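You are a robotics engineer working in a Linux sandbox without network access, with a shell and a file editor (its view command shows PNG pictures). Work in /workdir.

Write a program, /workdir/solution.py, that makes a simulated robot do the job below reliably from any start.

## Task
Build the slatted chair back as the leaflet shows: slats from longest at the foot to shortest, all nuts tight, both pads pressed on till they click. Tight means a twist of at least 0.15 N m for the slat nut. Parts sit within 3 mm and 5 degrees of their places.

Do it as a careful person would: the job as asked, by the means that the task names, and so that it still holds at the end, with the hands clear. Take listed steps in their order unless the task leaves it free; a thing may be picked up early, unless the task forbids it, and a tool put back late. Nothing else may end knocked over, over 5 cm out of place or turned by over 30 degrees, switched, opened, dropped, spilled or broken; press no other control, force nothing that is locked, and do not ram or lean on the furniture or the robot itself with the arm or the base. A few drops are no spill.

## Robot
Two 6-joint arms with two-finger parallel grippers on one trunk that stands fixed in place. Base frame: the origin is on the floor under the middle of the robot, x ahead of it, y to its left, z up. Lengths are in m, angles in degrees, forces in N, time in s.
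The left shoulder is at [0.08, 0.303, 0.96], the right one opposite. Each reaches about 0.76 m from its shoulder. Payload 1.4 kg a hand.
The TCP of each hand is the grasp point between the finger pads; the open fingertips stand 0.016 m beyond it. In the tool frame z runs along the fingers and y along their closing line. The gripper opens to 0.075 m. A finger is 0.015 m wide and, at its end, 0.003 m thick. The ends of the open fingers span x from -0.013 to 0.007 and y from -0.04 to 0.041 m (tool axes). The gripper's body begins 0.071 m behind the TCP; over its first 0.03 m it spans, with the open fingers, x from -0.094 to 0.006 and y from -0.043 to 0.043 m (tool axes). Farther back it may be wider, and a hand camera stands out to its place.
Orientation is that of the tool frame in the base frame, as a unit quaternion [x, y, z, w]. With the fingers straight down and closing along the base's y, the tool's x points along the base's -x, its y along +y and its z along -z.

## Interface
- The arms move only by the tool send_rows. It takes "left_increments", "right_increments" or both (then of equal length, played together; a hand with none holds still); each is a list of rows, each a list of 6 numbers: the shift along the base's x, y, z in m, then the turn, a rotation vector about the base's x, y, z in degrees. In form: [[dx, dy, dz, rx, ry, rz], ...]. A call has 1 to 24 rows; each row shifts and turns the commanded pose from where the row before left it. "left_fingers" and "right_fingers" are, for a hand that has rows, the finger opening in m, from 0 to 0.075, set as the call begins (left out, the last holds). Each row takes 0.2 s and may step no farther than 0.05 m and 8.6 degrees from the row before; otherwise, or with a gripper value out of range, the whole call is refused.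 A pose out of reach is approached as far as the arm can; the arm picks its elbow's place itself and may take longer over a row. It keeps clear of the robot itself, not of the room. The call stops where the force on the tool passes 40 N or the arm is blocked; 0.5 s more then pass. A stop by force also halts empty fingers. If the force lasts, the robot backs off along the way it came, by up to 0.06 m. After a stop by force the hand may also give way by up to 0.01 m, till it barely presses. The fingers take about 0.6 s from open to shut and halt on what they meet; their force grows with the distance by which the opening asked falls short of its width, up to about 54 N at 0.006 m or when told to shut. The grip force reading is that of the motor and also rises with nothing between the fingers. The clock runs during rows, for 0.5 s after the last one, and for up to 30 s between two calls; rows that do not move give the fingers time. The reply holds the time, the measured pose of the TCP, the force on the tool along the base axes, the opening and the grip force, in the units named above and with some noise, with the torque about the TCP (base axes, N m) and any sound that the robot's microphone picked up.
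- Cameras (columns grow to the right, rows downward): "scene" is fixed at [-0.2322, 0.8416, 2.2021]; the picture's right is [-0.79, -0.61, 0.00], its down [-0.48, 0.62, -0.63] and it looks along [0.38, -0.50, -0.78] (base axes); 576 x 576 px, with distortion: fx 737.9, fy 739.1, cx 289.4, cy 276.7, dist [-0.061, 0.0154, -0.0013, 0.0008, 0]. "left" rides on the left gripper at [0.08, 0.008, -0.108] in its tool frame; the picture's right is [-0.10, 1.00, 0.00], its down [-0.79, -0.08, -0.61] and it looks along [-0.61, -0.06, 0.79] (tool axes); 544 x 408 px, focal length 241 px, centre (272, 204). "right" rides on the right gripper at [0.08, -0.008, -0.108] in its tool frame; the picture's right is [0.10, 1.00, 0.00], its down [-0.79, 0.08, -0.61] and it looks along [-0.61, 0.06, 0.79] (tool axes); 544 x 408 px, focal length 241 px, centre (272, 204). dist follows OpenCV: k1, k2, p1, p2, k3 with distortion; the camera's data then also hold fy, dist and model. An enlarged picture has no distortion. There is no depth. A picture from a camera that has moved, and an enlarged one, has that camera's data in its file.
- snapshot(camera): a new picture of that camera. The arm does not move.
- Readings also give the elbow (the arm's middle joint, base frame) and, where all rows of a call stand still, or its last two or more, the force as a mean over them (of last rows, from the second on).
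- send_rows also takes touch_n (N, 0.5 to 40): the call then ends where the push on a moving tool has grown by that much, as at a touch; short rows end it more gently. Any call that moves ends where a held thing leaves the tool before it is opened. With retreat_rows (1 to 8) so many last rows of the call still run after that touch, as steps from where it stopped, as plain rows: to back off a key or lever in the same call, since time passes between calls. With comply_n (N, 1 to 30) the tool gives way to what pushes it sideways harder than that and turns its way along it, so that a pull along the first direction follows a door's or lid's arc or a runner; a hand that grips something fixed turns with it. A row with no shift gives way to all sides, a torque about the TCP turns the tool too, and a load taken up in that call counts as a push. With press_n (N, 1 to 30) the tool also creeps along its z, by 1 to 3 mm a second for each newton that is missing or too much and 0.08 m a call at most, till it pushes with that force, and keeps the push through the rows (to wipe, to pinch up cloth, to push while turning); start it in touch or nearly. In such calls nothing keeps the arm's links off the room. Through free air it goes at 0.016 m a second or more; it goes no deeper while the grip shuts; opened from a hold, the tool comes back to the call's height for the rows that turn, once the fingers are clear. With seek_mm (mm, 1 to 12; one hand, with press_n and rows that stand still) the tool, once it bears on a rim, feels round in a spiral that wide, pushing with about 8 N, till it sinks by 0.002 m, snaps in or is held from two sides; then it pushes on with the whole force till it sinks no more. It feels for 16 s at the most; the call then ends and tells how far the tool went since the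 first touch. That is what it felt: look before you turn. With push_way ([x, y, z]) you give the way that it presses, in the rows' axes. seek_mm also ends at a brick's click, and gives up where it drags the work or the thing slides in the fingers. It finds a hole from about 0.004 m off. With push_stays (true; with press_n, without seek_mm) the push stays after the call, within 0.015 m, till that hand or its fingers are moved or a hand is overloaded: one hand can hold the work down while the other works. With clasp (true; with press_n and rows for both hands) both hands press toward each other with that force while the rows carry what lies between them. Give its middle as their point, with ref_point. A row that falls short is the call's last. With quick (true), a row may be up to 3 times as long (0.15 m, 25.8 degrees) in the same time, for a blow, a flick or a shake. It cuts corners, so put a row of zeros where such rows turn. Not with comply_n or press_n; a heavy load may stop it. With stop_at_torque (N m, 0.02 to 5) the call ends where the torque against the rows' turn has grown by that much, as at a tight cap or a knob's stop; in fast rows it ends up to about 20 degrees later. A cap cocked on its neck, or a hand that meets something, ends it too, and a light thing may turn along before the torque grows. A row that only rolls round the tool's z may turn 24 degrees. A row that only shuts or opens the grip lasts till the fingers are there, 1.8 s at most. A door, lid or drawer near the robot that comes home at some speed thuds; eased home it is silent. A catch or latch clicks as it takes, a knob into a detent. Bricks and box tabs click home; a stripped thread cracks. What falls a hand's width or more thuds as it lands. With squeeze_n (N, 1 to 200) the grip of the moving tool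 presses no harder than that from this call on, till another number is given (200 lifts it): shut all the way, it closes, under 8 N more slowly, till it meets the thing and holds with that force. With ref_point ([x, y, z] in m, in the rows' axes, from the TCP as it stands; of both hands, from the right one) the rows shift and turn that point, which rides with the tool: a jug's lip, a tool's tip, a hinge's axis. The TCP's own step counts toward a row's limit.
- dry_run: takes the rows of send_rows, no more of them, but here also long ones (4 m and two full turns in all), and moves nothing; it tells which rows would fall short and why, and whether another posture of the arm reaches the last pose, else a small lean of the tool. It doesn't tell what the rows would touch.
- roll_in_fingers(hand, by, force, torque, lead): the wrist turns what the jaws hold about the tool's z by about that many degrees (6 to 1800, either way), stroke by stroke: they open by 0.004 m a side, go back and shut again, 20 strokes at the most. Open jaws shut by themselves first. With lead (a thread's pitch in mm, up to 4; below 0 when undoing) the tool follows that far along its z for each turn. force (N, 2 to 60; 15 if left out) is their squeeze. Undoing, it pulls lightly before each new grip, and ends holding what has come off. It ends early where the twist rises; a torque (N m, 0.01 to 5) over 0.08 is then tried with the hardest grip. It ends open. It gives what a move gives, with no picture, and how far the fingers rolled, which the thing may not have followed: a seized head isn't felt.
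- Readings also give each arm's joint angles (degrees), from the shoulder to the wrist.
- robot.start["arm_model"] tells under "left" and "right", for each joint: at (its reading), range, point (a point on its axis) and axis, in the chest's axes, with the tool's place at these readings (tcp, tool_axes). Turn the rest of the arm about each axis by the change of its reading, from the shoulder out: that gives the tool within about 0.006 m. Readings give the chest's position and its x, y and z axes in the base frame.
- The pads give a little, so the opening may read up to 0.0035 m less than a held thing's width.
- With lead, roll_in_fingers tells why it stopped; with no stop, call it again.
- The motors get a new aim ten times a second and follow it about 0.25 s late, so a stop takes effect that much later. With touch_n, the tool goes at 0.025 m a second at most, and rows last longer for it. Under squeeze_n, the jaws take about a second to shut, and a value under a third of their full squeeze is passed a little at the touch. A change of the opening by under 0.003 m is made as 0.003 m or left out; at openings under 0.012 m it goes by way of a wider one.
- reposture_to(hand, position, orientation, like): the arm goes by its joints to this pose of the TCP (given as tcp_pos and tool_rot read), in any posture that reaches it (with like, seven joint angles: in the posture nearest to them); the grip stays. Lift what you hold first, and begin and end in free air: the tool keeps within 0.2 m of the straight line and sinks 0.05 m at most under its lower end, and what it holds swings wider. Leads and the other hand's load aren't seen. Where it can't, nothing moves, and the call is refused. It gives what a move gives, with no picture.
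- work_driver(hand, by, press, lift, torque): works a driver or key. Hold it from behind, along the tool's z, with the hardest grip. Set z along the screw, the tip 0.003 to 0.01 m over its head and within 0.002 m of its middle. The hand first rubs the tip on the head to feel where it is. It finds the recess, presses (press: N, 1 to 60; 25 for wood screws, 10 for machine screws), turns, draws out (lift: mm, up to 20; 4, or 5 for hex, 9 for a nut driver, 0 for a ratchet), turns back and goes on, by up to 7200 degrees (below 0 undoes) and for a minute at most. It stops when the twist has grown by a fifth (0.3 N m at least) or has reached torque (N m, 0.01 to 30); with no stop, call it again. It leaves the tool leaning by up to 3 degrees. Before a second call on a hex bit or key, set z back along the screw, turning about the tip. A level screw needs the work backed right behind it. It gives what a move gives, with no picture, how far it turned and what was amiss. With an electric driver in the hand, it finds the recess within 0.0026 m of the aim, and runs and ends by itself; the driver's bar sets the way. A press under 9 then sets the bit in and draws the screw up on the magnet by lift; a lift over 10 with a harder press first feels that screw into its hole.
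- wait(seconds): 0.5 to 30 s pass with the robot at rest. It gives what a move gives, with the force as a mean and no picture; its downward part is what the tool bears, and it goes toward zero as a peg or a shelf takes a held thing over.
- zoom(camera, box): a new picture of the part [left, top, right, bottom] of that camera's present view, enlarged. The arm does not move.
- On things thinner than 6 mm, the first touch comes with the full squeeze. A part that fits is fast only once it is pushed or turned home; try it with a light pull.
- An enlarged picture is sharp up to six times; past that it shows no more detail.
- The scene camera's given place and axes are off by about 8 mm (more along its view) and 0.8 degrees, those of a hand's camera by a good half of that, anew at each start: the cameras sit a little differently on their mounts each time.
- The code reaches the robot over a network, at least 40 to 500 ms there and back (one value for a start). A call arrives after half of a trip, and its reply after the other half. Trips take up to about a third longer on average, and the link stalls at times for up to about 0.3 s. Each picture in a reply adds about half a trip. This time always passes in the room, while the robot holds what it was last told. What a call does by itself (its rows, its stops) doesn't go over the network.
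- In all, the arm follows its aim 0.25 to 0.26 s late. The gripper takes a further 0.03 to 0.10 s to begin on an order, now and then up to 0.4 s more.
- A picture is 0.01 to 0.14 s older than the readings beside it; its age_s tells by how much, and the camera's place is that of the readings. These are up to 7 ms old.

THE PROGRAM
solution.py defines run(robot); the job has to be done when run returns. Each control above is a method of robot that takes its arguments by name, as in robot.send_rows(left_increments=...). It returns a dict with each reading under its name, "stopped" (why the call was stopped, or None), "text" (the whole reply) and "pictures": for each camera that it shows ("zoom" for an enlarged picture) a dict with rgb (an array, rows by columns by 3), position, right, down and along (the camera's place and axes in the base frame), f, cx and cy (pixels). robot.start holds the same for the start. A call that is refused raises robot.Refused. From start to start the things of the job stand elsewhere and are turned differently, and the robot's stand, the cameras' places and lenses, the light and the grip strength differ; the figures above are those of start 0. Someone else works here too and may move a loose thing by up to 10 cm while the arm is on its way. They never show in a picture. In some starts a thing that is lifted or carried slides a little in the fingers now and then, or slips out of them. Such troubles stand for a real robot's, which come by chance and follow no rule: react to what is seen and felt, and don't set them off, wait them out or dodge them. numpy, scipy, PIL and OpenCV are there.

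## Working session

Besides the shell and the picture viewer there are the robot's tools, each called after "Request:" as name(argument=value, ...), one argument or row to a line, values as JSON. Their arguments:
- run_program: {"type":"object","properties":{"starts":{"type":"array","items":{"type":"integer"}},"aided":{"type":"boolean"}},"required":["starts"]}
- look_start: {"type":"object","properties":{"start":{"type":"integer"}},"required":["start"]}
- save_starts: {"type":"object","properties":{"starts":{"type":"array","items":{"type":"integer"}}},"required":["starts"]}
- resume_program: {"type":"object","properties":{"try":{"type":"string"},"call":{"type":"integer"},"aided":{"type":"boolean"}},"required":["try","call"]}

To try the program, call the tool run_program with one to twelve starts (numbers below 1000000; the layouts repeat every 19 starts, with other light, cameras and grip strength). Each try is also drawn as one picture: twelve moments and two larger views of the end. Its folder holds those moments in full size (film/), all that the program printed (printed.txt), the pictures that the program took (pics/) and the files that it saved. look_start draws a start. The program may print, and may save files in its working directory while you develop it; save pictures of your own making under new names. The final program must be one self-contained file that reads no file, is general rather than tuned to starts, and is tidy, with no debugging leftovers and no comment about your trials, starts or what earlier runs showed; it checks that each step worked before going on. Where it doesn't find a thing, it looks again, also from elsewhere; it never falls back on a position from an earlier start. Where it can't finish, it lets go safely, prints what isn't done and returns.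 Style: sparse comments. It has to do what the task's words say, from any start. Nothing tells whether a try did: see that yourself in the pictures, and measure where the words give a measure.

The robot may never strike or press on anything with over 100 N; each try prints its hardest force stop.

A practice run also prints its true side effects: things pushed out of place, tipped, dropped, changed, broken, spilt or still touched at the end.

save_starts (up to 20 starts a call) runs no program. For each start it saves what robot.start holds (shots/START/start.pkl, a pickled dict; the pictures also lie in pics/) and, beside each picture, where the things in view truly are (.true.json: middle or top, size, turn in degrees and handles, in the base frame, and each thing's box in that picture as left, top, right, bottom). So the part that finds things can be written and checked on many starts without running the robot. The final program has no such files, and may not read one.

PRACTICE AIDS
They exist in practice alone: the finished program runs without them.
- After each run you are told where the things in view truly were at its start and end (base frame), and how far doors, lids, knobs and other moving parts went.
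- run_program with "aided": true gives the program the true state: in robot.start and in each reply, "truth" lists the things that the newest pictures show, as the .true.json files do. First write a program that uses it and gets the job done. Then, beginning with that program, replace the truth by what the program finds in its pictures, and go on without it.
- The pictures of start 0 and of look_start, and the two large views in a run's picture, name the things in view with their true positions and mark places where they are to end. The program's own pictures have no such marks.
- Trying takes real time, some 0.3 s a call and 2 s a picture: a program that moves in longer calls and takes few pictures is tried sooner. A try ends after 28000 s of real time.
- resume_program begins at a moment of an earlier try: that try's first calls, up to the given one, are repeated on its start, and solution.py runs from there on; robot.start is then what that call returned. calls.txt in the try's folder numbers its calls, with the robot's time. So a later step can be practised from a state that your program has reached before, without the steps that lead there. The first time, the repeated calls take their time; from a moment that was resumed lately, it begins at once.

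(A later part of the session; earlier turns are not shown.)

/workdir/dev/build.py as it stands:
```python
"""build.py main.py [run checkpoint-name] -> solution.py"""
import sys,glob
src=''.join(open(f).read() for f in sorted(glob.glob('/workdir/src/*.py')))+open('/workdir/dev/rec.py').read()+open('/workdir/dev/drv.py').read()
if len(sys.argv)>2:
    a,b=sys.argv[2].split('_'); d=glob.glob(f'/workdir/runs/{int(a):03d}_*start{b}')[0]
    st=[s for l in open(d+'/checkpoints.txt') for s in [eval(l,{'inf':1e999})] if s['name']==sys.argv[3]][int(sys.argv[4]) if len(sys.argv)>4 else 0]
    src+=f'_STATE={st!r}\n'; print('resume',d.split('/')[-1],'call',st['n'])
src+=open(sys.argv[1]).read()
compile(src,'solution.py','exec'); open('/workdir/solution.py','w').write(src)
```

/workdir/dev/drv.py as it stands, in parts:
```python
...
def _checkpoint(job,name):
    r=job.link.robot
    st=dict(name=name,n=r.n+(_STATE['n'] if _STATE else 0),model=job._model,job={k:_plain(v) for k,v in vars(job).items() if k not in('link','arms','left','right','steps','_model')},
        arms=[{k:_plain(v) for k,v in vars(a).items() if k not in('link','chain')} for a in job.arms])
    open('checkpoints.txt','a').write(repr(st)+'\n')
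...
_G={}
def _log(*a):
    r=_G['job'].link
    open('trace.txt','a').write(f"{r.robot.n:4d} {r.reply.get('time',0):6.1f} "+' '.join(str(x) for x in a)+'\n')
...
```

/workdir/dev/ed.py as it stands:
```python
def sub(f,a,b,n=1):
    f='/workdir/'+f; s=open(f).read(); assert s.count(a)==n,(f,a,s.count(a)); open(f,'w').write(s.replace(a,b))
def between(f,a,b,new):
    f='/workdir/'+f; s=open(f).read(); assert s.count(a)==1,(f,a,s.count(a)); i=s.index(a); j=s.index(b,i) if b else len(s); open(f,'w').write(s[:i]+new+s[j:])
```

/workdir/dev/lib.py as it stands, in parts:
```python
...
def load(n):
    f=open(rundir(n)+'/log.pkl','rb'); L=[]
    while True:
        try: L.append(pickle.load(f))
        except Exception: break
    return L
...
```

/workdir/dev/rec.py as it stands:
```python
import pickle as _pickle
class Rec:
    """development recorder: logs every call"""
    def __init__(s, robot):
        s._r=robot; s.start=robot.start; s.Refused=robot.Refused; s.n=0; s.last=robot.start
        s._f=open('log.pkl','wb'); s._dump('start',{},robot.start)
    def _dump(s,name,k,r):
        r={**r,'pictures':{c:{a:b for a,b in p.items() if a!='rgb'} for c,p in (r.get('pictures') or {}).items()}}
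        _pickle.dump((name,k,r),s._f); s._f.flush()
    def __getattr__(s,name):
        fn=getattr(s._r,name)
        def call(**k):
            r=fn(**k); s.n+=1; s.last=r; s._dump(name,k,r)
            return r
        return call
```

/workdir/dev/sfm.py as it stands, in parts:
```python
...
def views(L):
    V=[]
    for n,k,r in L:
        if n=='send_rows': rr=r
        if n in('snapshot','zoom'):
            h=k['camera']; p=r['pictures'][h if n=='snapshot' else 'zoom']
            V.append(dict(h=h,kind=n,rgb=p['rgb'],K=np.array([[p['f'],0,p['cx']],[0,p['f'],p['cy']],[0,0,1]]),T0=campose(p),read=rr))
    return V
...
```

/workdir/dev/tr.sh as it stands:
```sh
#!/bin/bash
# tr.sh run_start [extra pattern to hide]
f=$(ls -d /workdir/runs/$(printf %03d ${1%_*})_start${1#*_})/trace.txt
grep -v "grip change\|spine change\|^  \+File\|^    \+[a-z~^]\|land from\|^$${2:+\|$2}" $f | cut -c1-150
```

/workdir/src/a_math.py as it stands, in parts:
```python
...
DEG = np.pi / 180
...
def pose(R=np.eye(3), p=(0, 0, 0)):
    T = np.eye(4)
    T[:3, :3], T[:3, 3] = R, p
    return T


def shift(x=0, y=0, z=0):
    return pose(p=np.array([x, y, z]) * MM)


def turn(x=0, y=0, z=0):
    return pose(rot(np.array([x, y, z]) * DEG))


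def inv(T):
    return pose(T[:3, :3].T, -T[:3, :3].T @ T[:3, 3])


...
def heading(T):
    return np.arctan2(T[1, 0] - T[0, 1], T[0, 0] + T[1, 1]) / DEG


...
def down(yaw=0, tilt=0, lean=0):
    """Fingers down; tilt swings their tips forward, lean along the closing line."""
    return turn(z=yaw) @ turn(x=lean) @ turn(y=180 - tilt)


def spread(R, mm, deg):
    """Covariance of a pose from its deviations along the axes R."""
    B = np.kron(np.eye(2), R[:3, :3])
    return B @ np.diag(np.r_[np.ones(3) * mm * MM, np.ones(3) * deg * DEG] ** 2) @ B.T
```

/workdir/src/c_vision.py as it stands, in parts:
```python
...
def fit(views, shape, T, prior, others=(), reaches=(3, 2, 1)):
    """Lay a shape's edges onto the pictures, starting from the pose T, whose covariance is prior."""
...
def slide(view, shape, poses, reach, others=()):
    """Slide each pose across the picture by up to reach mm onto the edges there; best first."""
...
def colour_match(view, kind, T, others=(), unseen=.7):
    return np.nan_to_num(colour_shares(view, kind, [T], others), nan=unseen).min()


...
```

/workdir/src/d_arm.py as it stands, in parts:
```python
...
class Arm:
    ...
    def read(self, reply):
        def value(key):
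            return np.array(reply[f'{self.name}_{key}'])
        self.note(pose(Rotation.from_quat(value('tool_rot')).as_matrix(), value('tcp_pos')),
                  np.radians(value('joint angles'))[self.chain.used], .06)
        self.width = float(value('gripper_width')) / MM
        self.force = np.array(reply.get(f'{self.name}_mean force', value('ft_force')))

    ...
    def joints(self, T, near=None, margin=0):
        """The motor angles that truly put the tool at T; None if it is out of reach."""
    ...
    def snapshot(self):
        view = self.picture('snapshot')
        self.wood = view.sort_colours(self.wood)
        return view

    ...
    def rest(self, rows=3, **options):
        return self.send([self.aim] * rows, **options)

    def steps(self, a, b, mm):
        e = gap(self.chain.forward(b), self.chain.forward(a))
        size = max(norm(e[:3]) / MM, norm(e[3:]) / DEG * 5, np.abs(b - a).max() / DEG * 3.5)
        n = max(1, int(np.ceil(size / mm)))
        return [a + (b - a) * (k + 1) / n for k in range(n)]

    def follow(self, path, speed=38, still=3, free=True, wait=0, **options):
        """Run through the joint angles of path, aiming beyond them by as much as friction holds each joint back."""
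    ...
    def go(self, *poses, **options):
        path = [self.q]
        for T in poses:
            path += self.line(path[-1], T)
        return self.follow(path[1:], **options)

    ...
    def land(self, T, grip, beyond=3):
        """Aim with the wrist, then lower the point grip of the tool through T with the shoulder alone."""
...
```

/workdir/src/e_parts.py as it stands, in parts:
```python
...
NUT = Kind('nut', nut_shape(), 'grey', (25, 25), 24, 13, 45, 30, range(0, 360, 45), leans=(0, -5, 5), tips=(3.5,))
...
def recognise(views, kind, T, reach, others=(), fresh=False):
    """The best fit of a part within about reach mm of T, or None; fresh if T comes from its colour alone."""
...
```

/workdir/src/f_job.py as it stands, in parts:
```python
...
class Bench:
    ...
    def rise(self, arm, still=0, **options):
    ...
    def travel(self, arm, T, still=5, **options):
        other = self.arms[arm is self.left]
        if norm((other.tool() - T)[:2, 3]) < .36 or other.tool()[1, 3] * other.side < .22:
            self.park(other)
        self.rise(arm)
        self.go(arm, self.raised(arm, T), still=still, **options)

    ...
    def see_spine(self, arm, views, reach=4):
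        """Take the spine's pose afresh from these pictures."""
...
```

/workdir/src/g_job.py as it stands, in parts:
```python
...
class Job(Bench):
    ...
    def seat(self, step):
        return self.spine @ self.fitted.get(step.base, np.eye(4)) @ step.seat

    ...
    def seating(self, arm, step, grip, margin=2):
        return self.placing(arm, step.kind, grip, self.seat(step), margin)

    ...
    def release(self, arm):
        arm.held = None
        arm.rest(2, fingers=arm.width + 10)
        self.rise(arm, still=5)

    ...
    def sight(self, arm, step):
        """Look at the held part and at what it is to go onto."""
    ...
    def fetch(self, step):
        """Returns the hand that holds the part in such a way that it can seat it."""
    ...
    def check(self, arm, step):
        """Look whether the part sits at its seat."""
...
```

```bash
cd /workdir; dev/tr.sh 25_12 "recognise\|plan" | cut -c1-220 | head -20;  grep -v "grip change\|spine change\|^  \+File\|^    \+[a-z~^]\|land from\|^$" runs/025_start12/trace.txt | grep -v "recognise\|plan" | cut -c1-230 | sed -n 20,200p
```

```text
   0  636.5 ===== nut 1
   0  636.5 insert right
   4  642.8 sight: part at [-7.52  0.89 22.43  2.25 -0.59]
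   9  648.6 sight: part at [ 2.64 -1.05  4.9   0.71 -1.26]
  20  661.6 landed    [-0.44 -0.35 -0.78  0.49  0.73 -0.42] pulses 10 [-1.7  -1.14  1.52]
  21  663.6 pushed: miss [ 1.34  0.29  2.09  0.5   0.24 -0.33] force [0.14 0.46 3.44]
  23  663.6 sight: part at [-0.06 -0.13 -6.79 -1.9  -1.12]
  25  668.2 thread left 39.62714604832863 -136.37285395167137 [('left', 29), ('right', 29)]
  31  683.1   start miss [-0.37 -2.52  1.53 -0.11 -0.31 -0.18]
  34  691.0 fwd 0 w 24.7 miss [-2.5  -2.37  1.28  1.72] lag5 -2.4 F [ 0.6 -2.4  1.4] T 0.03 [] [(0.764, -91.0), (0.789, -174.0)]
  36  696.6   back [(0.764, -91.0), (0.789, -175.0)]
  36  696.6   start miss [ 1.56 -0.66  0.92 -0.12 -0.25 -0.06]
  39  704.1 fwd 1 w 24.2 miss [-1.93 -2.61  1.05  2.11] lag5 -2.7 F [-0.3 -1.9  1.1] T 0.07 [] [(0.764, -91.0), (0.788, 14.0)]
  41  709.8   back [(0.764, -91.0), (0.788, 13.0)]
  41  709.8   start miss [-1.08  0.93 -0.26  0.01  0.03 -0.14]
  44  717.0 fwd 2 w 23.099999999999998 miss [-3.05 -1.87  1.43  1.82] lag5 -2.6 F [ 0.3 -2.2  1. ] T 0.05 [] [(0.764, -91.0), (0.788, -157.0)]
  46  722.6   back [(0.764, -91.0), (0.788, -158.0)]
  46  722.6   start miss [-0.24  0.89  0.74  0.28  0.19 -0.23]
  49  730.1 fwd 3 w 22.9 miss [-3.13 -2.17  1.17  1.86] lag5 -2.6 F [-0.3 -1.6  1.7] T 0.03 [] [(0.764, -91.0), (0.787, 24.0)]
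  51  735.6   back [(0.764, -91.0), (0.787, 22.0)]
  51  735.6   back [(0.764, -91.0), (0.787, 22.0)]
  52  735.6   start miss [-0.47 -0.08  0.49 -0.03 -0.11 -0.23]
  55  743.5 fwd 4 w 23.099999999999998 miss [-2.45 -1.4   1.22  2.12] lag5 -2.7 F [ 0. -2.  1.] T 0.04 [] [(0.764, -91.0), (0.787, -155.0)]
  57  749.2   back [(0.764, -91.0), (0.787, -156.0)]
  57  749.2   start miss [ 0.9   1.3   0.71  0.15  0.17 -0.07]
  60  756.7 fwd 5 w 22.9 miss [-2.65 -1.65  1.18  1.85] lag5 -2.5 F [ 0.4 -1.3  1.3] T 0.02 [] [(0.764, -91.0), (0.786, 25.0)]
  62  762.5   back [(0.764, -91.0), (0.786, 24.0)]
  62  762.5   start miss [ 0.52  0.97 -0.01  0.32  0.08  0.05]
  65  770.1 fwd 6 w 23.7 miss [-1.86 -0.98  1.41  1.2 ] lag5 -1.7 F [ 0.2 -2.1  1.1] T 0.05 [] [(0.764, -91.0), (0.786, -155.0)]
  67  775.8   back [(0.764, -91.0), (0.786, -155.0)]
  67  775.8   start miss [ 0.29 -0.15  1.26  0.16  0.02 -0.33]
  70  783.5 fwd 7 w 23.900000000000002 miss [-2.11 -1.5   1.33  0.68] lag5 -1.2 F [ 0.3 -2.1  1.6] T 0.07 [] [(0.764, -91.0), (0.785, 24.0)]
  72  789.1   back [(0.764, -91.0), (0.785, 25.0)]
  73  789.1   start miss [ 0.64  0.68  1.13 -0.14 -0.06  0.01]
  76  798.2 fwd 8 w 23.7 miss [-1.28 -0.54  1.11  0.65] lag5 -1.0 F [-1.1 -3.2  1.5] T 0.06 [] [(0.764, -91.0), (0.785, -156.0)]
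  78  803.8   back [(0.764, -91.0), (0.785, -157.0)]
  78  803.8   start miss [-0.67  1.99 -1.34  0.3   0.2  -0.04]
  81  811.3 fwd 9 w 23.099999999999998 miss [-1.98 -0.66  1.12  1.77] lag5 -2.1 F [ 0.5 -2.2  1.5] T 0.06 [] [(0.764, -91.0), (0.784, 24.0)]
  83  817.1   back [(0.764, -91.0), (0.784, 24.0)]
  83  817.1   start miss [-0.91  0.5  -0.39  0.12  0.11 -0.06]
  86  824.8 fwd 10 w 23.7 miss [-2.07 -0.49  1.45  1.22] lag5 -1.5 F [ 1.  -1.9  1.2] T 0.08 [] [(0.764, -91.0), (0.784, -155.0)]
  88  830.3   back [(0.764, -91.0), (0.784, -156.0)]
  88  830.3   start miss [-0.22 -0.02  1.06  0.28  0.39 -0.42]
  91  837.7 fwd 11 w 23.7 miss [-2.85 -0.62  1.05 30.93] lag5 0.1 F [ 0.9  0.6 -2.5] T -0.06 ['stopped in row 11 (left hand): the torque grew by the amount asked; th'] [(0.765, -91.0), (0.784, 54.0)]
  92  839.0 rest T -0.06 [ 0.58  0.96 -2.69] [(0.765, -91.0), (0.784, 55.0)]
  93  840.0 open T -0.04 [-0.85  1.42 -0.61] [(0.764, -91.0), (0.783, 56.0)]
 100  851.3 more 1 yaw -0.9 lag5 -1.1 F [-1.92  0.21  0.57] T 0.05 [] [(0.764, -91.0), (0.783, 56.0)]
 101  852.8 more 2 yaw -3.1 lag5 -1.3 F [-2.51  1.08  0.65] T 0.06 [] [(0.764, -91.0), (0.783, 54.0)]
 102  854.2 more 3 yaw -5.2 lag5 -1.2 F [-2.61  1.48  0.97] T 0.04 [] [(0.764, -91.0), (0.783, 52.0)]
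 103  855.6 more 4 yaw -7.3 lag5 -1.0 F [-1.15  0.05  3.11] T 0.02 [] [(0.764, -91.0), (0.783, 50.0)]
 104  857.0 more 5 yaw -9.2 lag5 -0.9 F [-2.21  0.26  0.63] T 0.03 [] [(0.764, -91.0), (0.783, 48.0)]
 105  858.2 more 6 yaw -11.2 lag5 -1.1 F [-2.37  1.19  0.66] T 0.05 [] [(0.764, -91.0), (0.783, 47.0)]
 106  859.8 more 7 yaw -13.3 lag5 -1.0 F [-2.49  1.3   0.32] T 0.05 [] [(0.764, -91.0), (0.783, 45.0)]
 107  861.2 more 8 yaw -15.3 lag5 -0.9 F [-2.05  0.53  1.33] T 0.04 [] [(0.764, -91.0), (0.783, 43.0)]
 108  862.6 more 9 yaw -17.3 lag5 -1.0 F [-2.31  1.28  0.69] T 0.05 [] [(0.764, -91.0), (0.783, 41.0)]
 109  863.8 more 10 yaw -19.0 lag5 -1.1 F [-2.9   1.66  0.54] T 0.04 [] [(0.764, -91.0), (0.783, 40.0)]
 110  865.2 more 11 yaw -21.1 lag5 -1.1 F [-2.03  0.52  1.7 ] T 0.04 [] [(0.764, -91.0), (0.783, 38.0)]
 111  866.7 more 12 yaw -23.3 lag5 -1.0 F [-1.3   0.57  0.27] T 0.07 [] [(0.764, -91.0), (0.783, 36.0)]
 112  868.1 more 13 yaw -25.4 lag5 -0.9 F [-2.18  1.68  0.86] T 0.03 [] [(0.764, -91.0), (0.783, 34.0)]
 116  870.9 checked [ 0.63 -0.23  1.27 -0.21 -1.94 33.95]
 116  870.9 ===== nut 2
 126  890.1 grasp right miss [ 0.48 -0.16 -0.1  -0.13 -0.52 -0.11] width 25.0
 129  892.1 insert right
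 132  897.0 sight: part at [-1.77 -0.77 18.72 -1.56  0.43]
 137  903.0 sight: part at [-0.28 -1.55  4.55  1.43  0.38]
 144  911.6 landed    [-0.44 -0.03 -0.77  0.19  0.11 -0.14] pulses 6 [-0.88 -0.29  1.29]
 145  913.6 pushed: miss [ 0.5  -0.07  2.03  0.1   0.02 -0.16] force [-0.15  0.29  4.04]
 147  913.6 sight: part at [-0.25 -0.07 -6.64  1.95  1.4 ]
 149  917.6 thread right 130.80505002828275 -45.19494997171726 [('left', 29), ('right', 29)]
 153  925.3   start miss [ 1.91 -2.58  0.23 -0.06  0.11 -0.34]
 156  932.8 fwd 0 w 24.7 miss [1.66 1.41 1.33 1.8 ] lag5 2.2 F [ 0.2 -1.9  1.7] T 0.05 [] [(0.764, -91.0), (0.789, 140.0)]
 158  938.7   back [(0.764, -91.0), (0.789, 139.0)]
 158  938.7   start miss [ 1.23 -1.26  0.24 -0.01  0.2  -0.15]
 161  946.0 fwd 1 w 24.400000000000002 miss [2.   0.65 1.14 1.83] lag5 2.3 F [ 0.3 -0.3  1.2] T 0.02 [] [(0.764, -91.0), (0.788, -34.0)]
 163  951.6   back [(0.764, -91.0), (0.788, -35.0)]
 163  951.6   start miss [ 0.69 -0.45  0.5   0.08  0.26 -0.38]
 166  958.9 fwd 2 w 23.900000000000002 miss [2.12 0.53 1.08 1.97] lag5 2.3 F [1.3 0.4 1.1] T 0.04 [] [(0.764, -91.0), (0.788, 158.0)]
 168  964.7   back [(0.764, -91.0), (0.788, 158.0)]
 168  964.7   start miss [-0.04 -1.38 -0.36  0.11  0.37 -0.3 ]
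 170  971.8 fwd 3 w 23.099999999999998 miss [1.76 0.24 0.84 0.44] lag5 0.9 F [1.2 0.  2. ] T 0.05 [] [(0.764, -91.0), (0.787, -20.0)]
 172  977.7   back [(0.764, -91.0), (0.787, -18.0)]
 173  977.7   start miss [ 1.06  0.77  1.62 -0.03  0.41  0.09]
 176  985.8 fwd 4 w 23.900000000000002 miss [ 4.33  2.77  0.48 40.07] lag5 0.2 F [-0.6  2.3 -0.3] T -0.02 ['stopped in row 8 (right hand): the torque grew by the amount asked; th'] [(0.764, -91.0), (0.787, -159.0)]
 177  987.0 rest T 0.0 [-0.44  1.48 -1.36] [(0.764, -91.0), (0.787, -159.0)]
 178  988.1 open T -0.03 [-1.13 -0.47 -0.36] [(0.764, -91.0), (0.787, -158.0)]
 183  991.0 TROUBLE in check : the nut does not sit well
 183  991.0 ===== nut 3
 192 1007.1 grasp right miss [ 1.4  -0.11 -0.78 -0.13 -0.22 -0.04] width 25.0
 195 1009.2 insert right
 198 1013.3 sight: part at [ 1.21  2.72 16.55  1.06  0.95]
 203 1018.9 sight: part at [-1.12 -1.78  3.5   1.29  0.64]
 209 1026.5 landed    [-0.43  0.03 -0.36  0.12 -0.21 -0.27] pulses 5 [-0.26  0.05  2.24]
 210 1028.5 pushed: miss [-0.21  0.14  2.01  0.27 -0.42 -0.26] force [0.03 0.79 5.07]
 212 1028.5 sight: part at [-1.05  0.45 -4.86  0.93  1.78]
 214 1033.3 thread right 127.49063498920896 -48.50936501079104 [('left', 3), ('left', 3), ('right', 30)]
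 218 1041.0   start miss [-0.86 -1.71 -2.79 -0.    0.11 -0.07]
 221 1048.3 fwd 0 w 24.400000000000002 miss [0.35 1.   1.   1.79] lag5 2.2 F [ 0.  -0.8  0.7] T 0.06 [] [(0.764, -91.0), (0.789, 142.0)]
 223 1054.1   back [(0.764, -91.0), (0.789, 142.0)]
 223 1054.1   start miss [-0.63 -1.03 -0.91 -0.52  0.12 -0.04]
 226 1061.4 fwd 1 w 23.900000000000002 miss [-0.01  1.02  0.56  1.89] lag5 2.1 F [ 1.4 -0.3  0.7] T 0.03 [] [(0.764, -91.0), (0.788, -25.0)]
 228 1067.2   back [(0.764, -91.0), (0.788, -26.0)]
 228 1067.2   start miss [ 0.01 -1.8  -1.48 -0.29  0.16 -0.02]
 230 1073.7 fwd 2 w 23.4 miss [0.03 0.47 0.77 1.49] lag5 1.9 F [2.3 1.3 0.6] T 0.06 [] [(0.764, -91.0), (0.788, 158.0)]
 232 1079.4   back [(0.764, -91.0), (0.788, 157.0)]
 232 1079.4   start miss [ 1.05 -1.94 -0.54 -0.15 -0.3  -0.16]
 235 1087.0 fwd 3 w 23.900000000000002 miss [-0.01  0.84  1.03  1.65] lag5 2.1 F [0.6 0.3 0.9] T 0.04 [] [(0.764, -91.0), (0.787, -21.0)]
 237 1093.1   back [(0.764, -91.0), (0.787, -21.0)]
 238 1093.1   start miss [-0.34 -1.17 -0.69 -0.08  0.14 -0.15]
 241 1100.6 fwd 4 w 23.900000000000002 miss [0.83 1.08 0.85 1.94] lag5 2.3 F [1.5 1.3 1.4] T 0.05 [] [(0.764, -91.0), (0.787, 159.0)]
 243 1106.3   back [(0.764, -91.0), (0.787, 160.0)]
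 243 1106.3   start miss [ 0.52 -0.18 -1.42 -0.11  0.04  0.05]
 246 1113.5 fwd 5 w 24.2 miss [1.47 0.68 0.78 1.79] lag5 2.2 F [1.4 0.6 1.2] T 0.0 [] [(0.764, -91.0), (0.786, -16.0)]
 248 1119.4   back [(0.764, -91.0), (0.786, -14.0)]
 248 1119.4   start miss [-3.03 -1.4  -2.44 -0.51  0.38 -0.15]
 250 1125.9 fwd 6 w 24.400000000000002 miss [-0.75  0.41  0.73  2.23] lag5 2.5 F [-0.5 -0.2  0.8] T 0.04 [] [(0.764, -91.0), (0.786, 172.0)]
 252 1131.8   back [(0.764, -91.0), (0.786, 171.0)]
 252 1131.8   start miss [-0.26 -0.46 -0.78 -0.12 -0.08 -0.25]
 254 1138.3 fwd 7 w 24.7 miss [-0.95  0.41  0.87  2.12] lag5 2.3 F [0.9 0.6 0.2] T 0.06 [] [(0.764, -91.0), (0.785, -2.0)]
 256 1143.9   back [(0.764, -91.0), (0.785, -2.0)]
 257 1143.9   start miss [ 0.33 -0.15 -2.6   0.01 -0.22 -0.34]
 260 1151.5 fwd 8 w 24.7 miss [1.12 1.51 0.86 1.96] lag5 2.1 F [1.3 0.5 2.1] T 0.05 [] [(0.764, -91.0), (0.785, -175.0)]
 262 1157.1   back [(0.764, -91.0), (0.785, -175.0)]
 262 1157.1   start miss [-1.03 -0.13  0.01 -0.18 -0.09 -0.05]
 265 1165.0 fwd 9 w 24.2 miss [0.65 1.97 0.94 1.84] lag5 1.8 F [0.6 0.9 0.5] T 0.06 [] [(0.764, -91.0), (0.784, 13.0)]
 267 1170.8   back [(0.764, -91.0), (0.784, 11.0)]
 267 1170.8   start miss [-0.3  -0.09 -0.63 -0.06  0.01 -0.57]
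 270 1178.5 fwd 10 w 23.4 miss [0.9  1.39 0.8  2.01] lag5 2.1 F [0.9 1.9 2. ] T 0.05 [] [(0.764, -91.0), (0.784, -160.0)]
 272 1184.2   back [(0.764, -91.0), (0.784, -158.0)]
 272 1184.2   start miss [ 1.2   0.24 -0.64 -0.12 -0.2  -0.04]
 275 1191.4 fwd 11 w 23.7 miss [0.86 1.67 1.08 2.09] lag5 2.2 F [1.5 0.  0.4] T 0.03 [] [(0.764, -91.0), (0.783, 24.0)]
 277 1197.1   back [(0.764, -91.0), (0.783, 23.0)]
 278 1197.1   start miss [-1.78 -0.29  0.45 -0.05  0.08  0.29]
 280 1201.5 fwd 12 w 23.900000000000002 miss [  0.87   0.82   0.68 109.19] lag5 -0.2 F [-0.1  0.6 -0.2] T -0.01 ['stopped in row 11 (right hand): the torque grew by the amount asked; t'] [(0.764, -92.0), (0.783, -46.0)]
 281 1202.7 rest T 0.07 [-0.66  1.02 -0.14] [(0.764, -92.0), (0.783, -46.0)]
 282 1203.8 open T 0.03 [ 0.6   0.28 -0.12] [(0.764, -92.0), (0.783, -46.0)]
 287 1206.6 checked [ 0.49  0.48  1.43  1.48 -1.78  0.73]
 287 1206.6 ===== nut 4
 296 1223.0 grasp right miss [-0.56 -0.36  1.99  0.1  -0.21  0.23] width 25.0
 299 1225.0 insert right
 302 1229.2 sight: part at [-1.02 -2.65 15.87  0.61  0.91]
 307 1234.9 sight: part at [-1.54 -0.36  7.01  0.47  0.72]
 316 1245.8 landed    [-1.34 -0.42 -2.87 -0.33  0.75 -0.01] pulses 8 [-0.85 -0.36  0.59]
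 317 1247.8 pushed: miss [-0.37 -0.02  3.33 -0.22  0.44 -0.01] force [0.31 0.07 5.38]
 319 1247.8 sight: part at [ 0.66  0.05 -6.72  0.4   1.01]
 321 1251.7 thread right 112.88861427692508 -63.11138572307492 [('right', 30)]
 324 1258.8 TROUBLE in see_spine : the spine is not where it was
 324 1258.8 Traceback (most recent call last):
<run_path>.Trouble: the spine is not where it was
```

```bash
cd /workdir; python3 - <<'E'
exec(open('/workdir/dev/lib.py').read())
L=load('25_12')
for i in (91,176,280): print([l for l in L[i][2]['text'].split('\n') if l.startswith('stop')], len(L[i][1].get('left_increments') or L[i][1].get('right_increments')))
E
grep "spine change" runs/025_start12/trace.txt | cut -c1-120 | tail -32; time python3 dev/rp.py 25_12 213,319,324,286 1 2
```

```text
['stopped in row 11 (left hand): the torque grew by the amount asked; the commanded pose is now the measured one'] 13
['stopped in row 8 (right hand): the torque grew by the amount asked; the commanded pose is now the measured one'] 12
['stopped in row 11 (right hand): the torque grew by the amount asked; the commanded pose is now the measured one'] 24
   4  642.8 spine change [ 2.91 -2.13 -2.06  0.32 -0.11 -0.21] score 0.72 n 286
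   9  648.6 spine change [-1.13  1.2   0.27 -0.07  0.13  0.04] score 0.76 n 244
  23  663.6 spine change [ 0.62 -0.49  0.58 -0.18 -0.23  0.  ] score 0.76 n 228
  29  679.8 spine change [ 1.99  1.02 -1.08  0.27  0.05  0.38] score 0.70 n 260
  52  735.6 spine change [-1.44 -0.46  0.57 -0.3   0.23 -0.37] score 0.68 n 243
  73  789.1 spine change [ 0.19  0.07 -0.57  0.27  0.01  0.17] score 0.68 n 247
  96  842.8 spine change [-1.35  0.53  1.05 -0.02 -0.66 -0.16] score 0.71 n 268
 116  870.9 spine change [ 0.56 -0.84  1.12 -0.13  0.47  0.11] score 0.77 n 443
 132  897.0 spine change [ 0.03 -1.42 -1.34 -0.14  0.21 -0.29] score 0.78 n 243
 137  903.0 spine change [-0.8   0.95  0.27 -0.01  0.04  0.05] score 0.77 n 198
 147  913.6 spine change [ 0.25 -0.37 -0.29  0.01 -0.12 -0.02] score 0.79 n 186
 151  922.1 spine change [-0.77 -0.01  1.18 -0.   -0.31  0.08] score 0.69 n 257
 173  977.7 spine change [-1.44 -1.06 -2.03  0.35  0.21 -0.15] score 0.68 n 208
 181  991.0 spine change [ 0.91  2.66  1.88 -0.3  -0.22  0.24] score 0.66 n 404
 183  991.0 spine change [-0.07  0.   -0.11  0.03  0.27 -0.02] score 0.76 n 307
 198 1013.3 spine change [ 1.84 -2.22  0.6  -0.24 -0.13 -0.46] score 0.73 n 326
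 203 1018.9 spine change [-1.15  0.37 -1.45  0.04  0.29  0.2 ] score 0.79 n 150
 212 1028.5 spine change [ 0.14 -0.54 -2.   -0.21 -0.36  0.25] score 0.75 n 145
 216 1038.0 spine change [-1.   -0.13  2.57  0.22 -0.07 -0.05] score 0.66 n 282
 238 1093.1 spine change [ 0.44  0.05  1.04  0.63  0.51 -1.25] score 0.60 n 200
 257 1143.9 spine change [-0.39 -0.48  1.68  0.24 -0.43 -0.33] score 0.58 n 208
 278 1197.1 spine change [-0.82  0.55 -0.84 -0.18  0.23  0.17] score 0.63 n 198
 285 1206.6 spine change [-1.19  0.4  -0.75 -0.35 -0.26  0.76] score 0.65 n 201
 287 1206.6 spine change [ 0.19 -0.55 -0.74 -0.41 -0.02 -0.1 ] score 0.77 n 174
 302 1229.2 spine change [-0.22  1.95  0.66  0.04  0.31  0.03] score 0.71 n 197
 307 1234.9 spine change [ 0.89 -0.15 -2.87 -0.01 -0.24  0.09] score 0.79 n 109
 319 1247.8 spine change [-0.29 -0.58  3.18  0.54 -0.21 -0.39] score 0.65 n 152
FAILED Trouble('the spine is not where it was')
real	0m11.654s
user	0m11.706s
sys	0m0.156s
```

View /workdir/tmp/a.png

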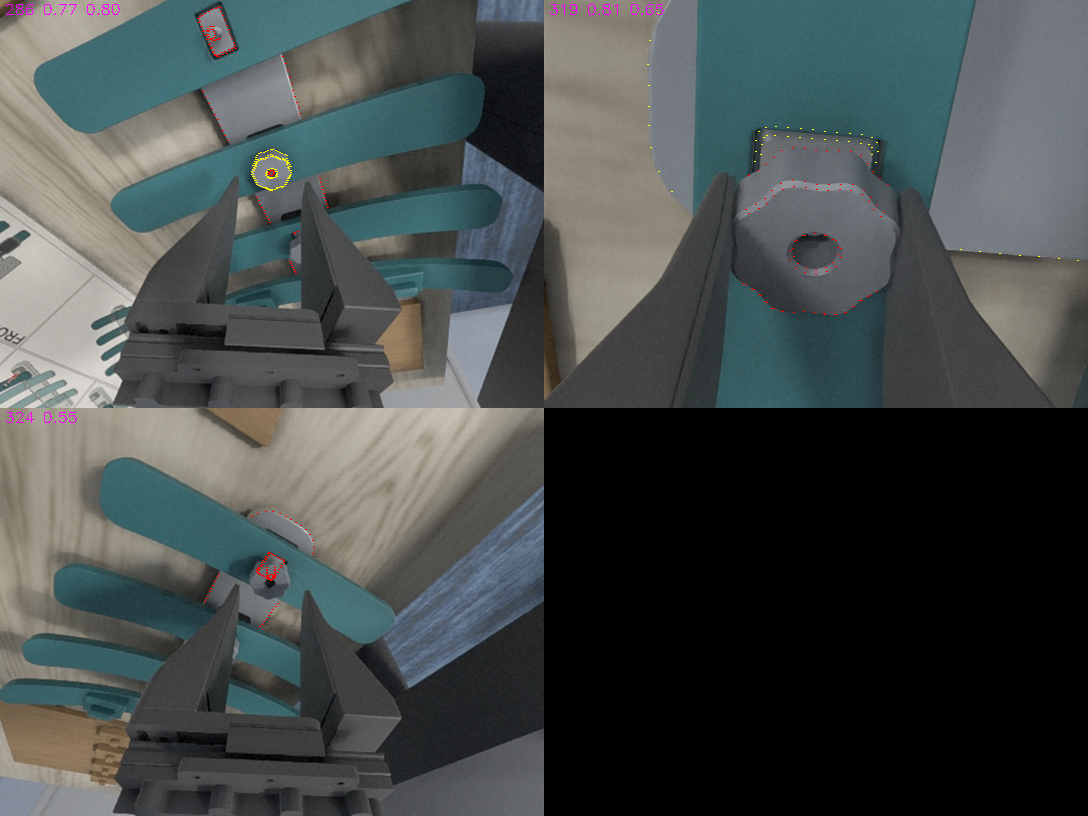

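```bash
cd /workdir; cat > dev/e16.py <<'E'
def _extra(r): return [l[:70] for l in r['text'].split('\n') if not l.startswith(('left','chest','right','time'))]
def _nut(r,p): return [(t['centre'][2],t['yaw']) for t in r.get('truth',[]) if ('nut' in t['name'] and np.hypot(t['centre'][0]-p[0]-.025,t['centre'][1]-p[1])<.03) or 'spine' in t['name']]
def _pad(r): return [(t['name'][:5],t['centre'],t['yaw']) for t in r.get('truth',[]) if ('pad' in t['name'] and t['centre'][1]>-.25) or 'spine' in t['name'] or 'extra' in t['name']]
@_guard
def run(job):
    step=job.steps[8]; arm=job.left; p=job.seat(step)[:3,3]
    def tool(yaw,dz=0): return pose(p=job.seat(step)[:3,3])@shift(z=7+dz)@down(yaw)@shift(z=-16)
    y0=0
    job.travel(arm,tool(y0),fingers=38); job.see_spine(arm,[arm.snapshot()])
    job.go(arm,tool(y0,18),still=0); job.go(arm,tool(y0),speed=8); arm.rest(1,fingers=0,squeeze_n=200); here=arm.tool();axis=pose(p=job.seat(step)[:3,3])
    for k in range(1,25):
        arm.follow([arm.joints(axis@turn(z=-2.5*k)@inv(axis)@here)],still=2,free=False); r=job.link.reply
        _log('more',k,'yaw %.1f'%(heading(arm.tool()@inv(here))),'lag5 %.1f'%((arm.aim-arm.q)[5]/DEG),'F',arm.force,'T',r[arm.name+'_torque'][2],_extra(r),_nut(r,p))
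        if _nut(r,p)[0][1]<_G.setdefault('yaw0',_nut(r,p)[0][1])-2: break
    arm.rest(1,fingers=38); job.rise(arm,still=4); job.check(arm,step)
    step=job.steps[12]; _checkpoint(job,'pad 1')
    arm=job.fetch(step); _checkpoint(job,'fetched')
    spin = inv(job.seat(step)) @ job.seating(arm, step, arm.grip, 0)[1]
    def place(height): return shift(z=step.travel + height) @ job.seat(step) @ spin
    def tool(height): return place(height) @ inv(arm.grip)
    job.travel(arm,tool(0)); job.sight(arm,step); job.go(arm,tool(20)); job.go(arm,tool(11)); job.go(arm,tool(4),speed=4,still=4); job.sight(arm,step)
    _log(_pad(job.link.reply)); _checkpoint(job,'hover')
    arm.land(place(0),arm.grip); _log(_pad(job.link.reply))
    for h in (-6,-10,-14,-18,-22,-26):
        job.go(arm,tool(h),speed=3,free=False); _log(h,_extra(job.link.reply),_pad(job.link.reply))
        if h in(-10,-26): job.sight(arm,step)
    job.go(arm,tool(-step.travel),free=False); job.release(arm); _log(_pad(job.link.reply)); _checkpoint(job,'released'); job.check(arm,step)
E
python3 dev/build.py dev/e16.py 25_12 "nut 2"
```

```text
resume 025_start12 call 531
```

Request:
resume_program(
  try="025_start12",
  call=531,
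  aided=true,
)

```text
start 12: the program ran to its end; ended at 935 s after 42 calls; force stops 0; side effects: back pad0 is still touched; picture: runs/026_start12/film.png
truly, at the start (base frame, m): backrest spine middle [0.395, -0.072, 0.764], turned -90.0 degrees; rubber buffer middle [0.312, -0.371, 0.746], turned 12.0 degrees; extra long slat middle [0.395, 0.163, 0.778], turned -90.0 degrees; rubber buffer middle [0.346, -0.312, 0.746], turned 100.0 degrees; long slat middle [0.395, 0.373, 0.774], turned -90.0 degrees; rubber buffer middle [0.352, -0.433, 0.752], turned 17.0 degrees; medium slat middle [0.395, 0.303, 0.772], turned -90.0 degrees; rubber buffer middle [0.395, -0.503, 0.755], turned -90.0 degrees; short slat middle [0.395, 0.233, 0.769], turned -90.0 degrees; slat nut middle [0.458, -0.311, 0.762], turned -90.0 degrees; slat nut middle [0.458, -0.375, 0.762], turned -90.0 degrees; slat nut middle [0.458, -0.439, 0.762], turned -90.0 degrees; slat nut middle [0.458, -0.503, 0.762], turned -90.0 degrees; lumbar pad middle [0.532, -0.347, 0.763], turned 0.0 degrees; lumbar pad middle [0.532, -0.467, 0.763], turned 0.0 degrees; slat board middle [0.395, 0.268, 0.753], turned -90.0 degrees
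truly, at the end (base frame, m): backrest spine middle [0.337, -0.071, 0.764], turned -91.0 degrees; rubber buffer middle [0.335, -0.143, 0.762], turned 89.0 degrees; extra long slat middle [0.338, 0.017, 0.785], turned -93.0 degrees; rubber buffer middle [0.337, 0.017, 0.762], turned 90.0 degrees; long slat middle [0.337, -0.063, 0.781], turned -90.0 degrees; rubber buffer middle [0.334, -0.222, 0.762], turned 89.0 degrees; medium slat middle [0.336, -0.143, 0.779], turned -91.0 degrees; rubber buffer middle [0.336, -0.063, 0.762], turned -91.0 degrees; short slat middle [0.334, -0.223, 0.776], turned -91.0 degrees; slat nut middle [0.458, -0.311, 0.762], turned -90.0 degrees; slat nut middle [0.458, -0.375, 0.762], turned -90.0 degrees; slat nut middle [0.458, -0.439, 0.762], turned -90.0 degrees; slat nut middle [0.338, 0.017, 0.783], turned -1.0 degrees; lumbar pad middle [0.533, -0.346, 0.763], turned 0.0 degrees; lumbar pad middle [0.532, -0.467, 0.763], turned 0.0 degrees; buffer board middle [0.47, -0.407, 0.751], turned -90.0 degrees
FAILED Trouble('the fingers do not get down beside the pad')
```

```bash
cd /workdir; dev/tr.sh 26_12 | cut -c1-200; python3 dev/rp.py 26_12 34-42 1 2; tail -12 runs/026_start12/calls.txt | tr '\n' ';'
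```

```text
   6  879.8 more 1 yaw -1.3 lag5 -1.2 F [-2.09 -0.08  0.21] T 0.04 [] [(0.764, -91.0), (0.783, 31.0)]
   7  881.2 more 2 yaw -4.1 lag5 -0.9 F [-2.91  0.59  0.24] T 0.04 [] [(0.764, -91.0), (0.783, 28.0)]
   8  882.4 more 3 yaw -6.6 lag5 -1.1 F [-1.95  0.97 -0.05] T 0.04 [] [(0.764, -91.0), (0.783, 26.0)]
   9  883.9 more 4 yaw -8.8 lag5 -1.4 F [-2.18  0.68 -0.73] T 0.09 [] [(0.764, -91.0), (0.783, 23.0)]
  10  885.3 more 5 yaw -11.4 lag5 -1.3 F [-2.27  1.7   0.43] T 0.1 [] [(0.764, -91.0), (0.783, 21.0)]
  11  886.7 more 6 yaw -13.7 lag5 -1.5 F [-2.69  1.6  -0.58] T 0.18 [] [(0.764, -91.0), (0.783, 18.0)]
  12  888.1 more 7 yaw -15.8 lag5 -1.7 F [-2.04  0.52 -0.15] T 0.16 [] [(0.764, -91.0), (0.783, 16.0)]
  13  889.5 more 8 yaw -18.3 lag5 -1.9 F [-2.16  1.   -0.23] T 0.21 [] [(0.764, -91.0), (0.783, 14.0)]
  14  891.0 more 9 yaw -20.5 lag5 -2.1 F [-2.3   0.9  -0.27] T 0.24 [] [(0.764, -91.0), (0.783, 11.0)]
  15  892.4 more 10 yaw -22.9 lag5 -2.2 F [-3.03  1.98 -0.44] T 0.25 [] [(0.764, -91.0), (0.783, 9.0)]
  16  893.8 more 11 yaw -25.2 lag5 -2.3 F [-2.47  1.23 -0.19] T 0.28 [] [(0.764, -91.0), (0.783, 7.0)]
  17  895.4 more 12 yaw -27.6 lag5 -2.4 F [-2.48  1.85  0.16] T 0.28 [] [(0.764, -91.0), (0.783, 4.0)]
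  18  896.8 more 13 yaw -29.9 lag5 -2.7 F [ 2.16 -2.92  1.43] T 0.31 [] [(0.764, -91.0), (0.783, 2.0)]
  19  898.2 more 14 yaw -32.6 lag5 -2.5 F [-2.59  1.83 -0.25] T 0.34 [] [(0.764, -91.0), (0.783, -1.0)]
  20  899.6 more 15 yaw -33.2 lag5 -4.2 F [ 1.99 -2.92  1.04] T 0.6 [] [(0.764, -91.0), (0.783, -1.0)]
  21  901.1 more 16 yaw -34.2 lag5 -5.6 F [-2.72  0.88 -0.69] T 0.81 [] [(0.764, -91.0), (0.783, -1.0)]
  22  902.7 more 17 yaw -37.1 lag5 -5.2 F [-2.31  0.65 -0.62] T 0.77 [] [(0.764, -91.0), (0.783, -1.0)]
  23  904.3 more 18 yaw -40.1 lag5 -4.6 F [-2.2   0.26  0.21] T 0.64 [] [(0.764, -91.0), (0.783, -1.0)]
  24  905.7 more 19 yaw -43.1 lag5 -4.3 F [ 1.79 -2.46  0.4 ] T 0.55 [] [(0.764, -91.0), (0.783, -1.0)]
  25  907.1 more 20 yaw -46.2 lag5 -3.7 F [ 0.82 -1.8   0.59] T 0.46 [] [(0.764, -91.0), (0.783, -1.0)]
  26  908.6 more 21 yaw -49.2 lag5 -3.3 F [ 1.34 -2.03  0.35] T 0.42 [] [(0.764, -91.0), (0.783, -1.0)]
  27  910.0 more 22 yaw -52.3 lag5 -2.8 F [ 1.27 -2.16 -0.15] T 0.36 [] [(0.764, -91.0), (0.783, -1.0)]
  28  911.4 more 23 yaw -55.4 lag5 -2.2 F [ 0.78 -1.99  0.6 ] T 0.27 [] [(0.764, -91.0), (0.783, -1.0)]
  29  912.8 more 24 yaw -58.0 lag5 -2.2 F [ 1.26 -1.98  0.15] T 0.18 [] [(0.764, -91.0), (0.783, -1.0)]
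  33  915.9 recognise nut 0.81 n 296 [313.88  13.9  782.24] yaw -45.5 slope 1.7 moved [ 0.34 -0.15  1.83 -1.06 -1.86 45.78]
  33  915.9 checked [ 0.34 -0.15  1.83 -1.06 -1.86 45.78]
  37  925.1 recognise pad 0.56 n 191 [ 518.7  -339.57  759.79] yaw -6.0 slope 9.1 moved [ 8.7   0.43  6.24 -3.72 -8.33 -6.03]
  37  925.1 plan [ 518.7  -339.57  759.79] yaw -6.0 slope 9.1 cost 1.1 ('right', 'tool yaw -6 tilt 9 lean -3')
  40  930.5 recognise pad 0.52 n 204 [ 516.67 -341.52  766.56] yaw -3.8 slope 14.6 moved [-2.02 -1.95  6.77 -4.6  -3.59  2.07]
  40  930.5 plan [ 516.67 -341.52  766.56] yaw -3.8 slope 14.6 cost 4.6 ('right', 'tool yaw -4 tilt 12 lean -7')
  42  934.8 TROUBLE in grasp : the fingers do not get down beside the pad
  42  934.8 Traceback (most recent call last):
<run_path>.Trouble: the fingers do not get down beside the pad

FAILED Trouble('the fingers do not get down beside the pad')
562 915.9 s send_rows;563 916.0 s snapshot;564 916.2 s zoom;565 921.5 s send_rows;566 925.1 s send_rows;567 925.2 s snapshot;568 926.1 s zoom;569 930.5 s send_rows;570 930.6 s snapshot;571 930.8 s zoom;572 932.9 s send_rows;573 934.8 s send_rows;
```

View /workdir/tmp/a.png

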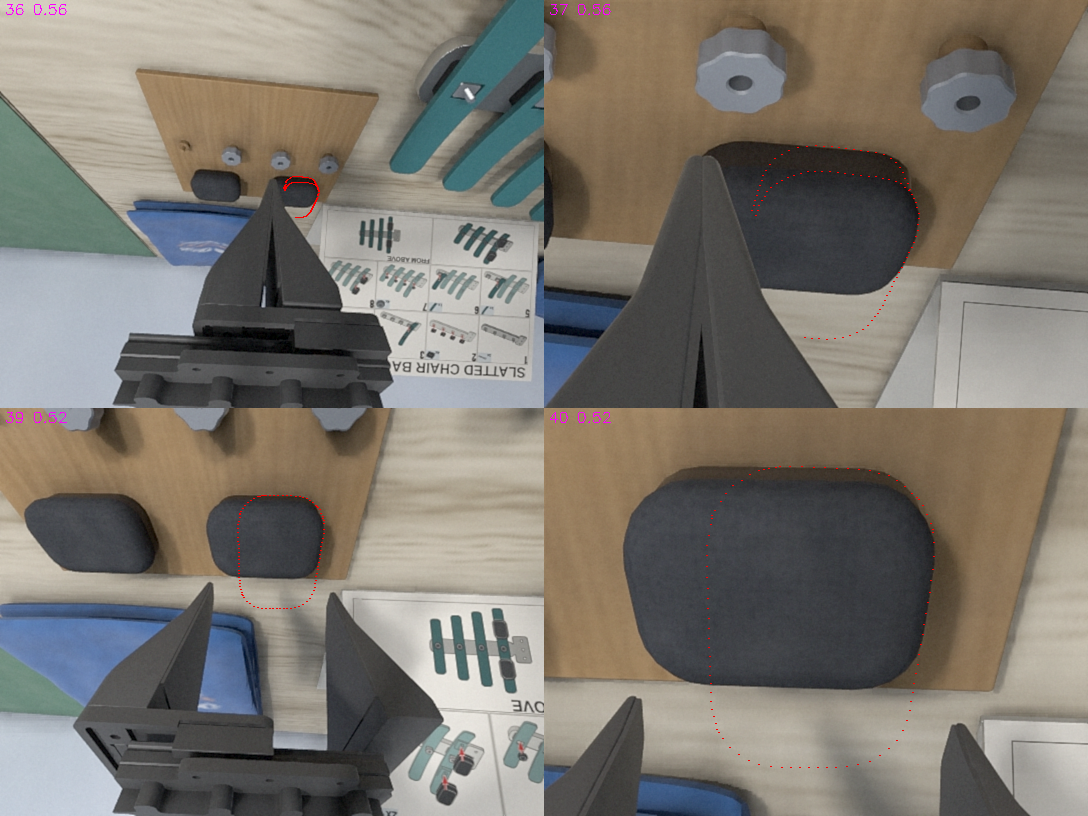

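```bash
cd /workdir
cat runs/01[5-9]*/trace.txt runs/02*/trace.txt | grep recognise | grep -v none | sed 's/.*recognise //; s/ n .*//' | awk '{k=$1; s[k]=s[k]" "$NF} END{for(k in s) print k":"s[k]}';  cat runs/01[5-9]*/trace.txt runs/02*/trace.txt | grep "grip change" | awk '{printf $NF" "}'
```

```text
pad: 0.56 0.52
nut: 0.78 0.78 0.51 0.78 0.76 0.74 0.80 0.79 0.81 0.77 0.80 0.79 0.80 0.79 0.78 0.81
buffer: 0.82 0.82 0.81 0.80 0.82 0.80 0.79 0.82 0.80
short: 0.79 0.86 0.85 0.86
long: 0.70 0.79 0.81 0.85 0.82 0.85 0.86
medium: 0.72 0.66 0.84 0.79 0.85
extra: 0.56 0.75 0.74
0.82 0.80 0.81 0.81 0.79 0.82 0.83 0.81 0.83 0.83 0.83 0.82 0.80 0.82 0.82 0.82 0.72 0.75 0.77 0.83 0.81 0.82 0.80 0.83 0.83 0.83 0.83 0.82 0.84 0.81 0.83 0.84 0.81 0.84 0.84 0.81 0.83 0.84 0.81 0.83 0.84 0.81 0.83 0.84 0.81 0.82 0.84 0.83 0.82 0.84 0.80 0.84 0.84 0.85 0.84 0.83 0.80 0.80 0.84 0.84 0.84 0.84 0.81 0.82 0.85 0.84 0.81 0.86 0.84 0.82 0.76 0.85 0.85 0.84 0.72 0.72 0.85 0.81 0.74 0.83 0.83 0.82 0.81 0.84 0.84 0.84 0.82 0.83 0.83 0.82 0.82 0.83 0.81 0.81 0.83 0.81 0.83 0.82 0.80 0.80 0.81 0.81 0.80 0.81 0.82 0.82 0.82 0.83 0.82 0.82 0.82 0.82 0.82 0.82 0.82 0.82 0.82 0.83 0.83 0.81 0.82 0.81 0.82 0.82 0.83 0.83 0.82 0.83 0.82 0.83 0.82 0.83 0.83 0.81 0.81 0.81 
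```

```bash
cd /workdir; python3 - <<'E'
exec(open('/workdir/dev/ed.py').read())
between('src/e_parts.py','def recognise(','def find_spine','''def recognise(views, kind, T, reach, others=(), fresh=False):
    """The best fit of a part within about reach mm of T, or None; fresh if T comes from its colour alone."""
    long = kind.size[0] > 100
    height, tilt = (8, 2 if long else 8) if fresh else (3, 1 if long else 4)
    prior = spread(np.eye(3), np.array([reach, reach, height]), np.array([tilt, tilt, 10]))
    yaws = range(0, kind.period, 15) if kind is NUT or (fresh and not long) else (-2, 0, 2) if fresh else (0,)
    guesses = [T] + slide(views[not long], kind.shape, [T @ turn(z=yaw) for yaw in yaws], reach, others)[:3]
    fits = [fit(views, kind.shape, guess, prior, others, (5, 3, 1.5, 1)) for guess in guesses]
    fits = [f for f in fits if f.count > 30 and f.score > (.52 if fresh else .6)
            and colour_match(views[0], kind, f.T, others, .7 * (not fresh)) > .6]
    return max(fits, key=lambda f: f.score, default=None)


''')
E
cat > dev/e16.py <<'E'
def _extra(r): return [l[:70] for l in r['text'].split('\n') if not l.startswith(('left','chest','right','time'))]
def _pad(r): return [(t['name'][:5],t['centre'],t['yaw']) for t in r.get('truth',[]) if ('pad' in t['name'] and t['centre'][1]>-.25) or 'spine' in t['name'] or 'extra' in t['name']]
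@_guard
def run(job):
    step=job.steps[12]; _checkpoint(job,'pad 1')
    arm=job.fetch(step); _checkpoint(job,'fetched')
    spin = inv(job.seat(step)) @ job.seating(arm, step, arm.grip, 0)[1]
    def place(height): return shift(z=step.travel + height) @ job.seat(step) @ spin
    def tool(height): return place(height) @ inv(arm.grip)
    job.travel(arm,tool(0)); job.sight(arm,step); job.go(arm,tool(20)); job.go(arm,tool(11)); job.go(arm,tool(4),speed=4,still=4); job.sight(arm,step)
    _log(_pad(job.link.reply)); _checkpoint(job,'hover')
    arm.land(place(0),arm.grip); _log(_pad(job.link.reply))
    for h in (-6,-10,-14,-18,-22,-26):
        job.go(arm,tool(h),speed=3,free=False); _log(h,_extra(job.link.reply),_pad(job.link.reply))
        if h in(-10,-26): job.sight(arm,step)
    job.go(arm,tool(-step.travel),free=False); job.release(arm); _log(_pad(job.link.reply)); _checkpoint(job,'released'); job.check(arm,step)
E
python3 dev/build.py dev/e16.py 26_12 "pad 1"
```

```text
resume 026_start12 call 564
```

Request:
resume_program(
  try="026_start12",
  call=564,
  aided=true,
)

```text
start 12: the program ran to its end; ended at 932 s after 7 calls; force stops 0; side effects: none; picture: runs/027_start12/film.png
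truly, at the start (base frame, m): backrest spine middle [0.395, -0.072, 0.764], turned -90.0 degrees; rubber buffer middle [0.312, -0.371, 0.746], turned 12.0 degrees; extra long slat middle [0.395, 0.163, 0.778], turned -90.0 degrees; rubber buffer middle [0.346, -0.312, 0.746], turned 100.0 degrees; long slat middle [0.395, 0.373, 0.774], turned -90.0 degrees; rubber buffer middle [0.352, -0.433, 0.752], turned 17.0 degrees; medium slat middle [0.395, 0.303, 0.772], turned -90.0 degrees; rubber buffer middle [0.395, -0.503, 0.755], turned -90.0 degrees; short slat middle [0.395, 0.233, 0.769], turned -90.0 degrees; slat nut middle [0.458, -0.311, 0.762], turned -90.0 degrees; slat nut middle [0.458, -0.375, 0.762], turned -90.0 degrees; slat nut middle [0.458, -0.439, 0.762], turned -90.0 degrees; slat nut middle [0.458, -0.503, 0.762], turned -90.0 degrees; lumbar pad middle [0.532, -0.347, 0.763], turned 0.0 degrees; lumbar pad middle [0.532, -0.467, 0.763], turned 0.0 degrees; slat board middle [0.395, 0.268, 0.753], turned -90.0 degrees
truly, at the end (base frame, m): backrest spine middle [0.337, -0.071, 0.764], turned -91.0 degrees; rubber buffer middle [0.335, -0.143, 0.762], turned 89.0 degrees; extra long slat middle [0.338, 0.017, 0.785], turned -93.0 degrees; long slat middle [0.337, -0.063, 0.781], turned -90.0 degrees; rubber buffer middle [0.334, -0.222, 0.762], turned 89.0 degrees; medium slat middle [0.336, -0.143, 0.779], turned -91.0 degrees; rubber buffer middle [0.336, -0.063, 0.762], turned -91.0 degrees; short slat middle [0.334, -0.223, 0.776], turned -91.0 degrees; slat nut middle [0.458, -0.311, 0.762], turned -90.0 degrees; slat nut middle [0.458, -0.375, 0.762], turned -90.0 degrees; slat nut middle [0.458, -0.439, 0.762], turned -90.0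 degrees; slat nut middle [0.338, 0.017, 0.783], turned -1.0 degrees; lumbar pad middle [0.532, -0.347, 0.763], turned 0.0 degrees; lumbar pad middle [0.532, -0.467, 0.763], turned 0.0 degrees; buffer board middle [0.47, -0.407, 0.751], turned -90.0 degrees; folded work t-shirt middle [0.798, -0.503, 0.769], turned -90.0 degrees
FAILED Trouble('the pad is not where it was')
```

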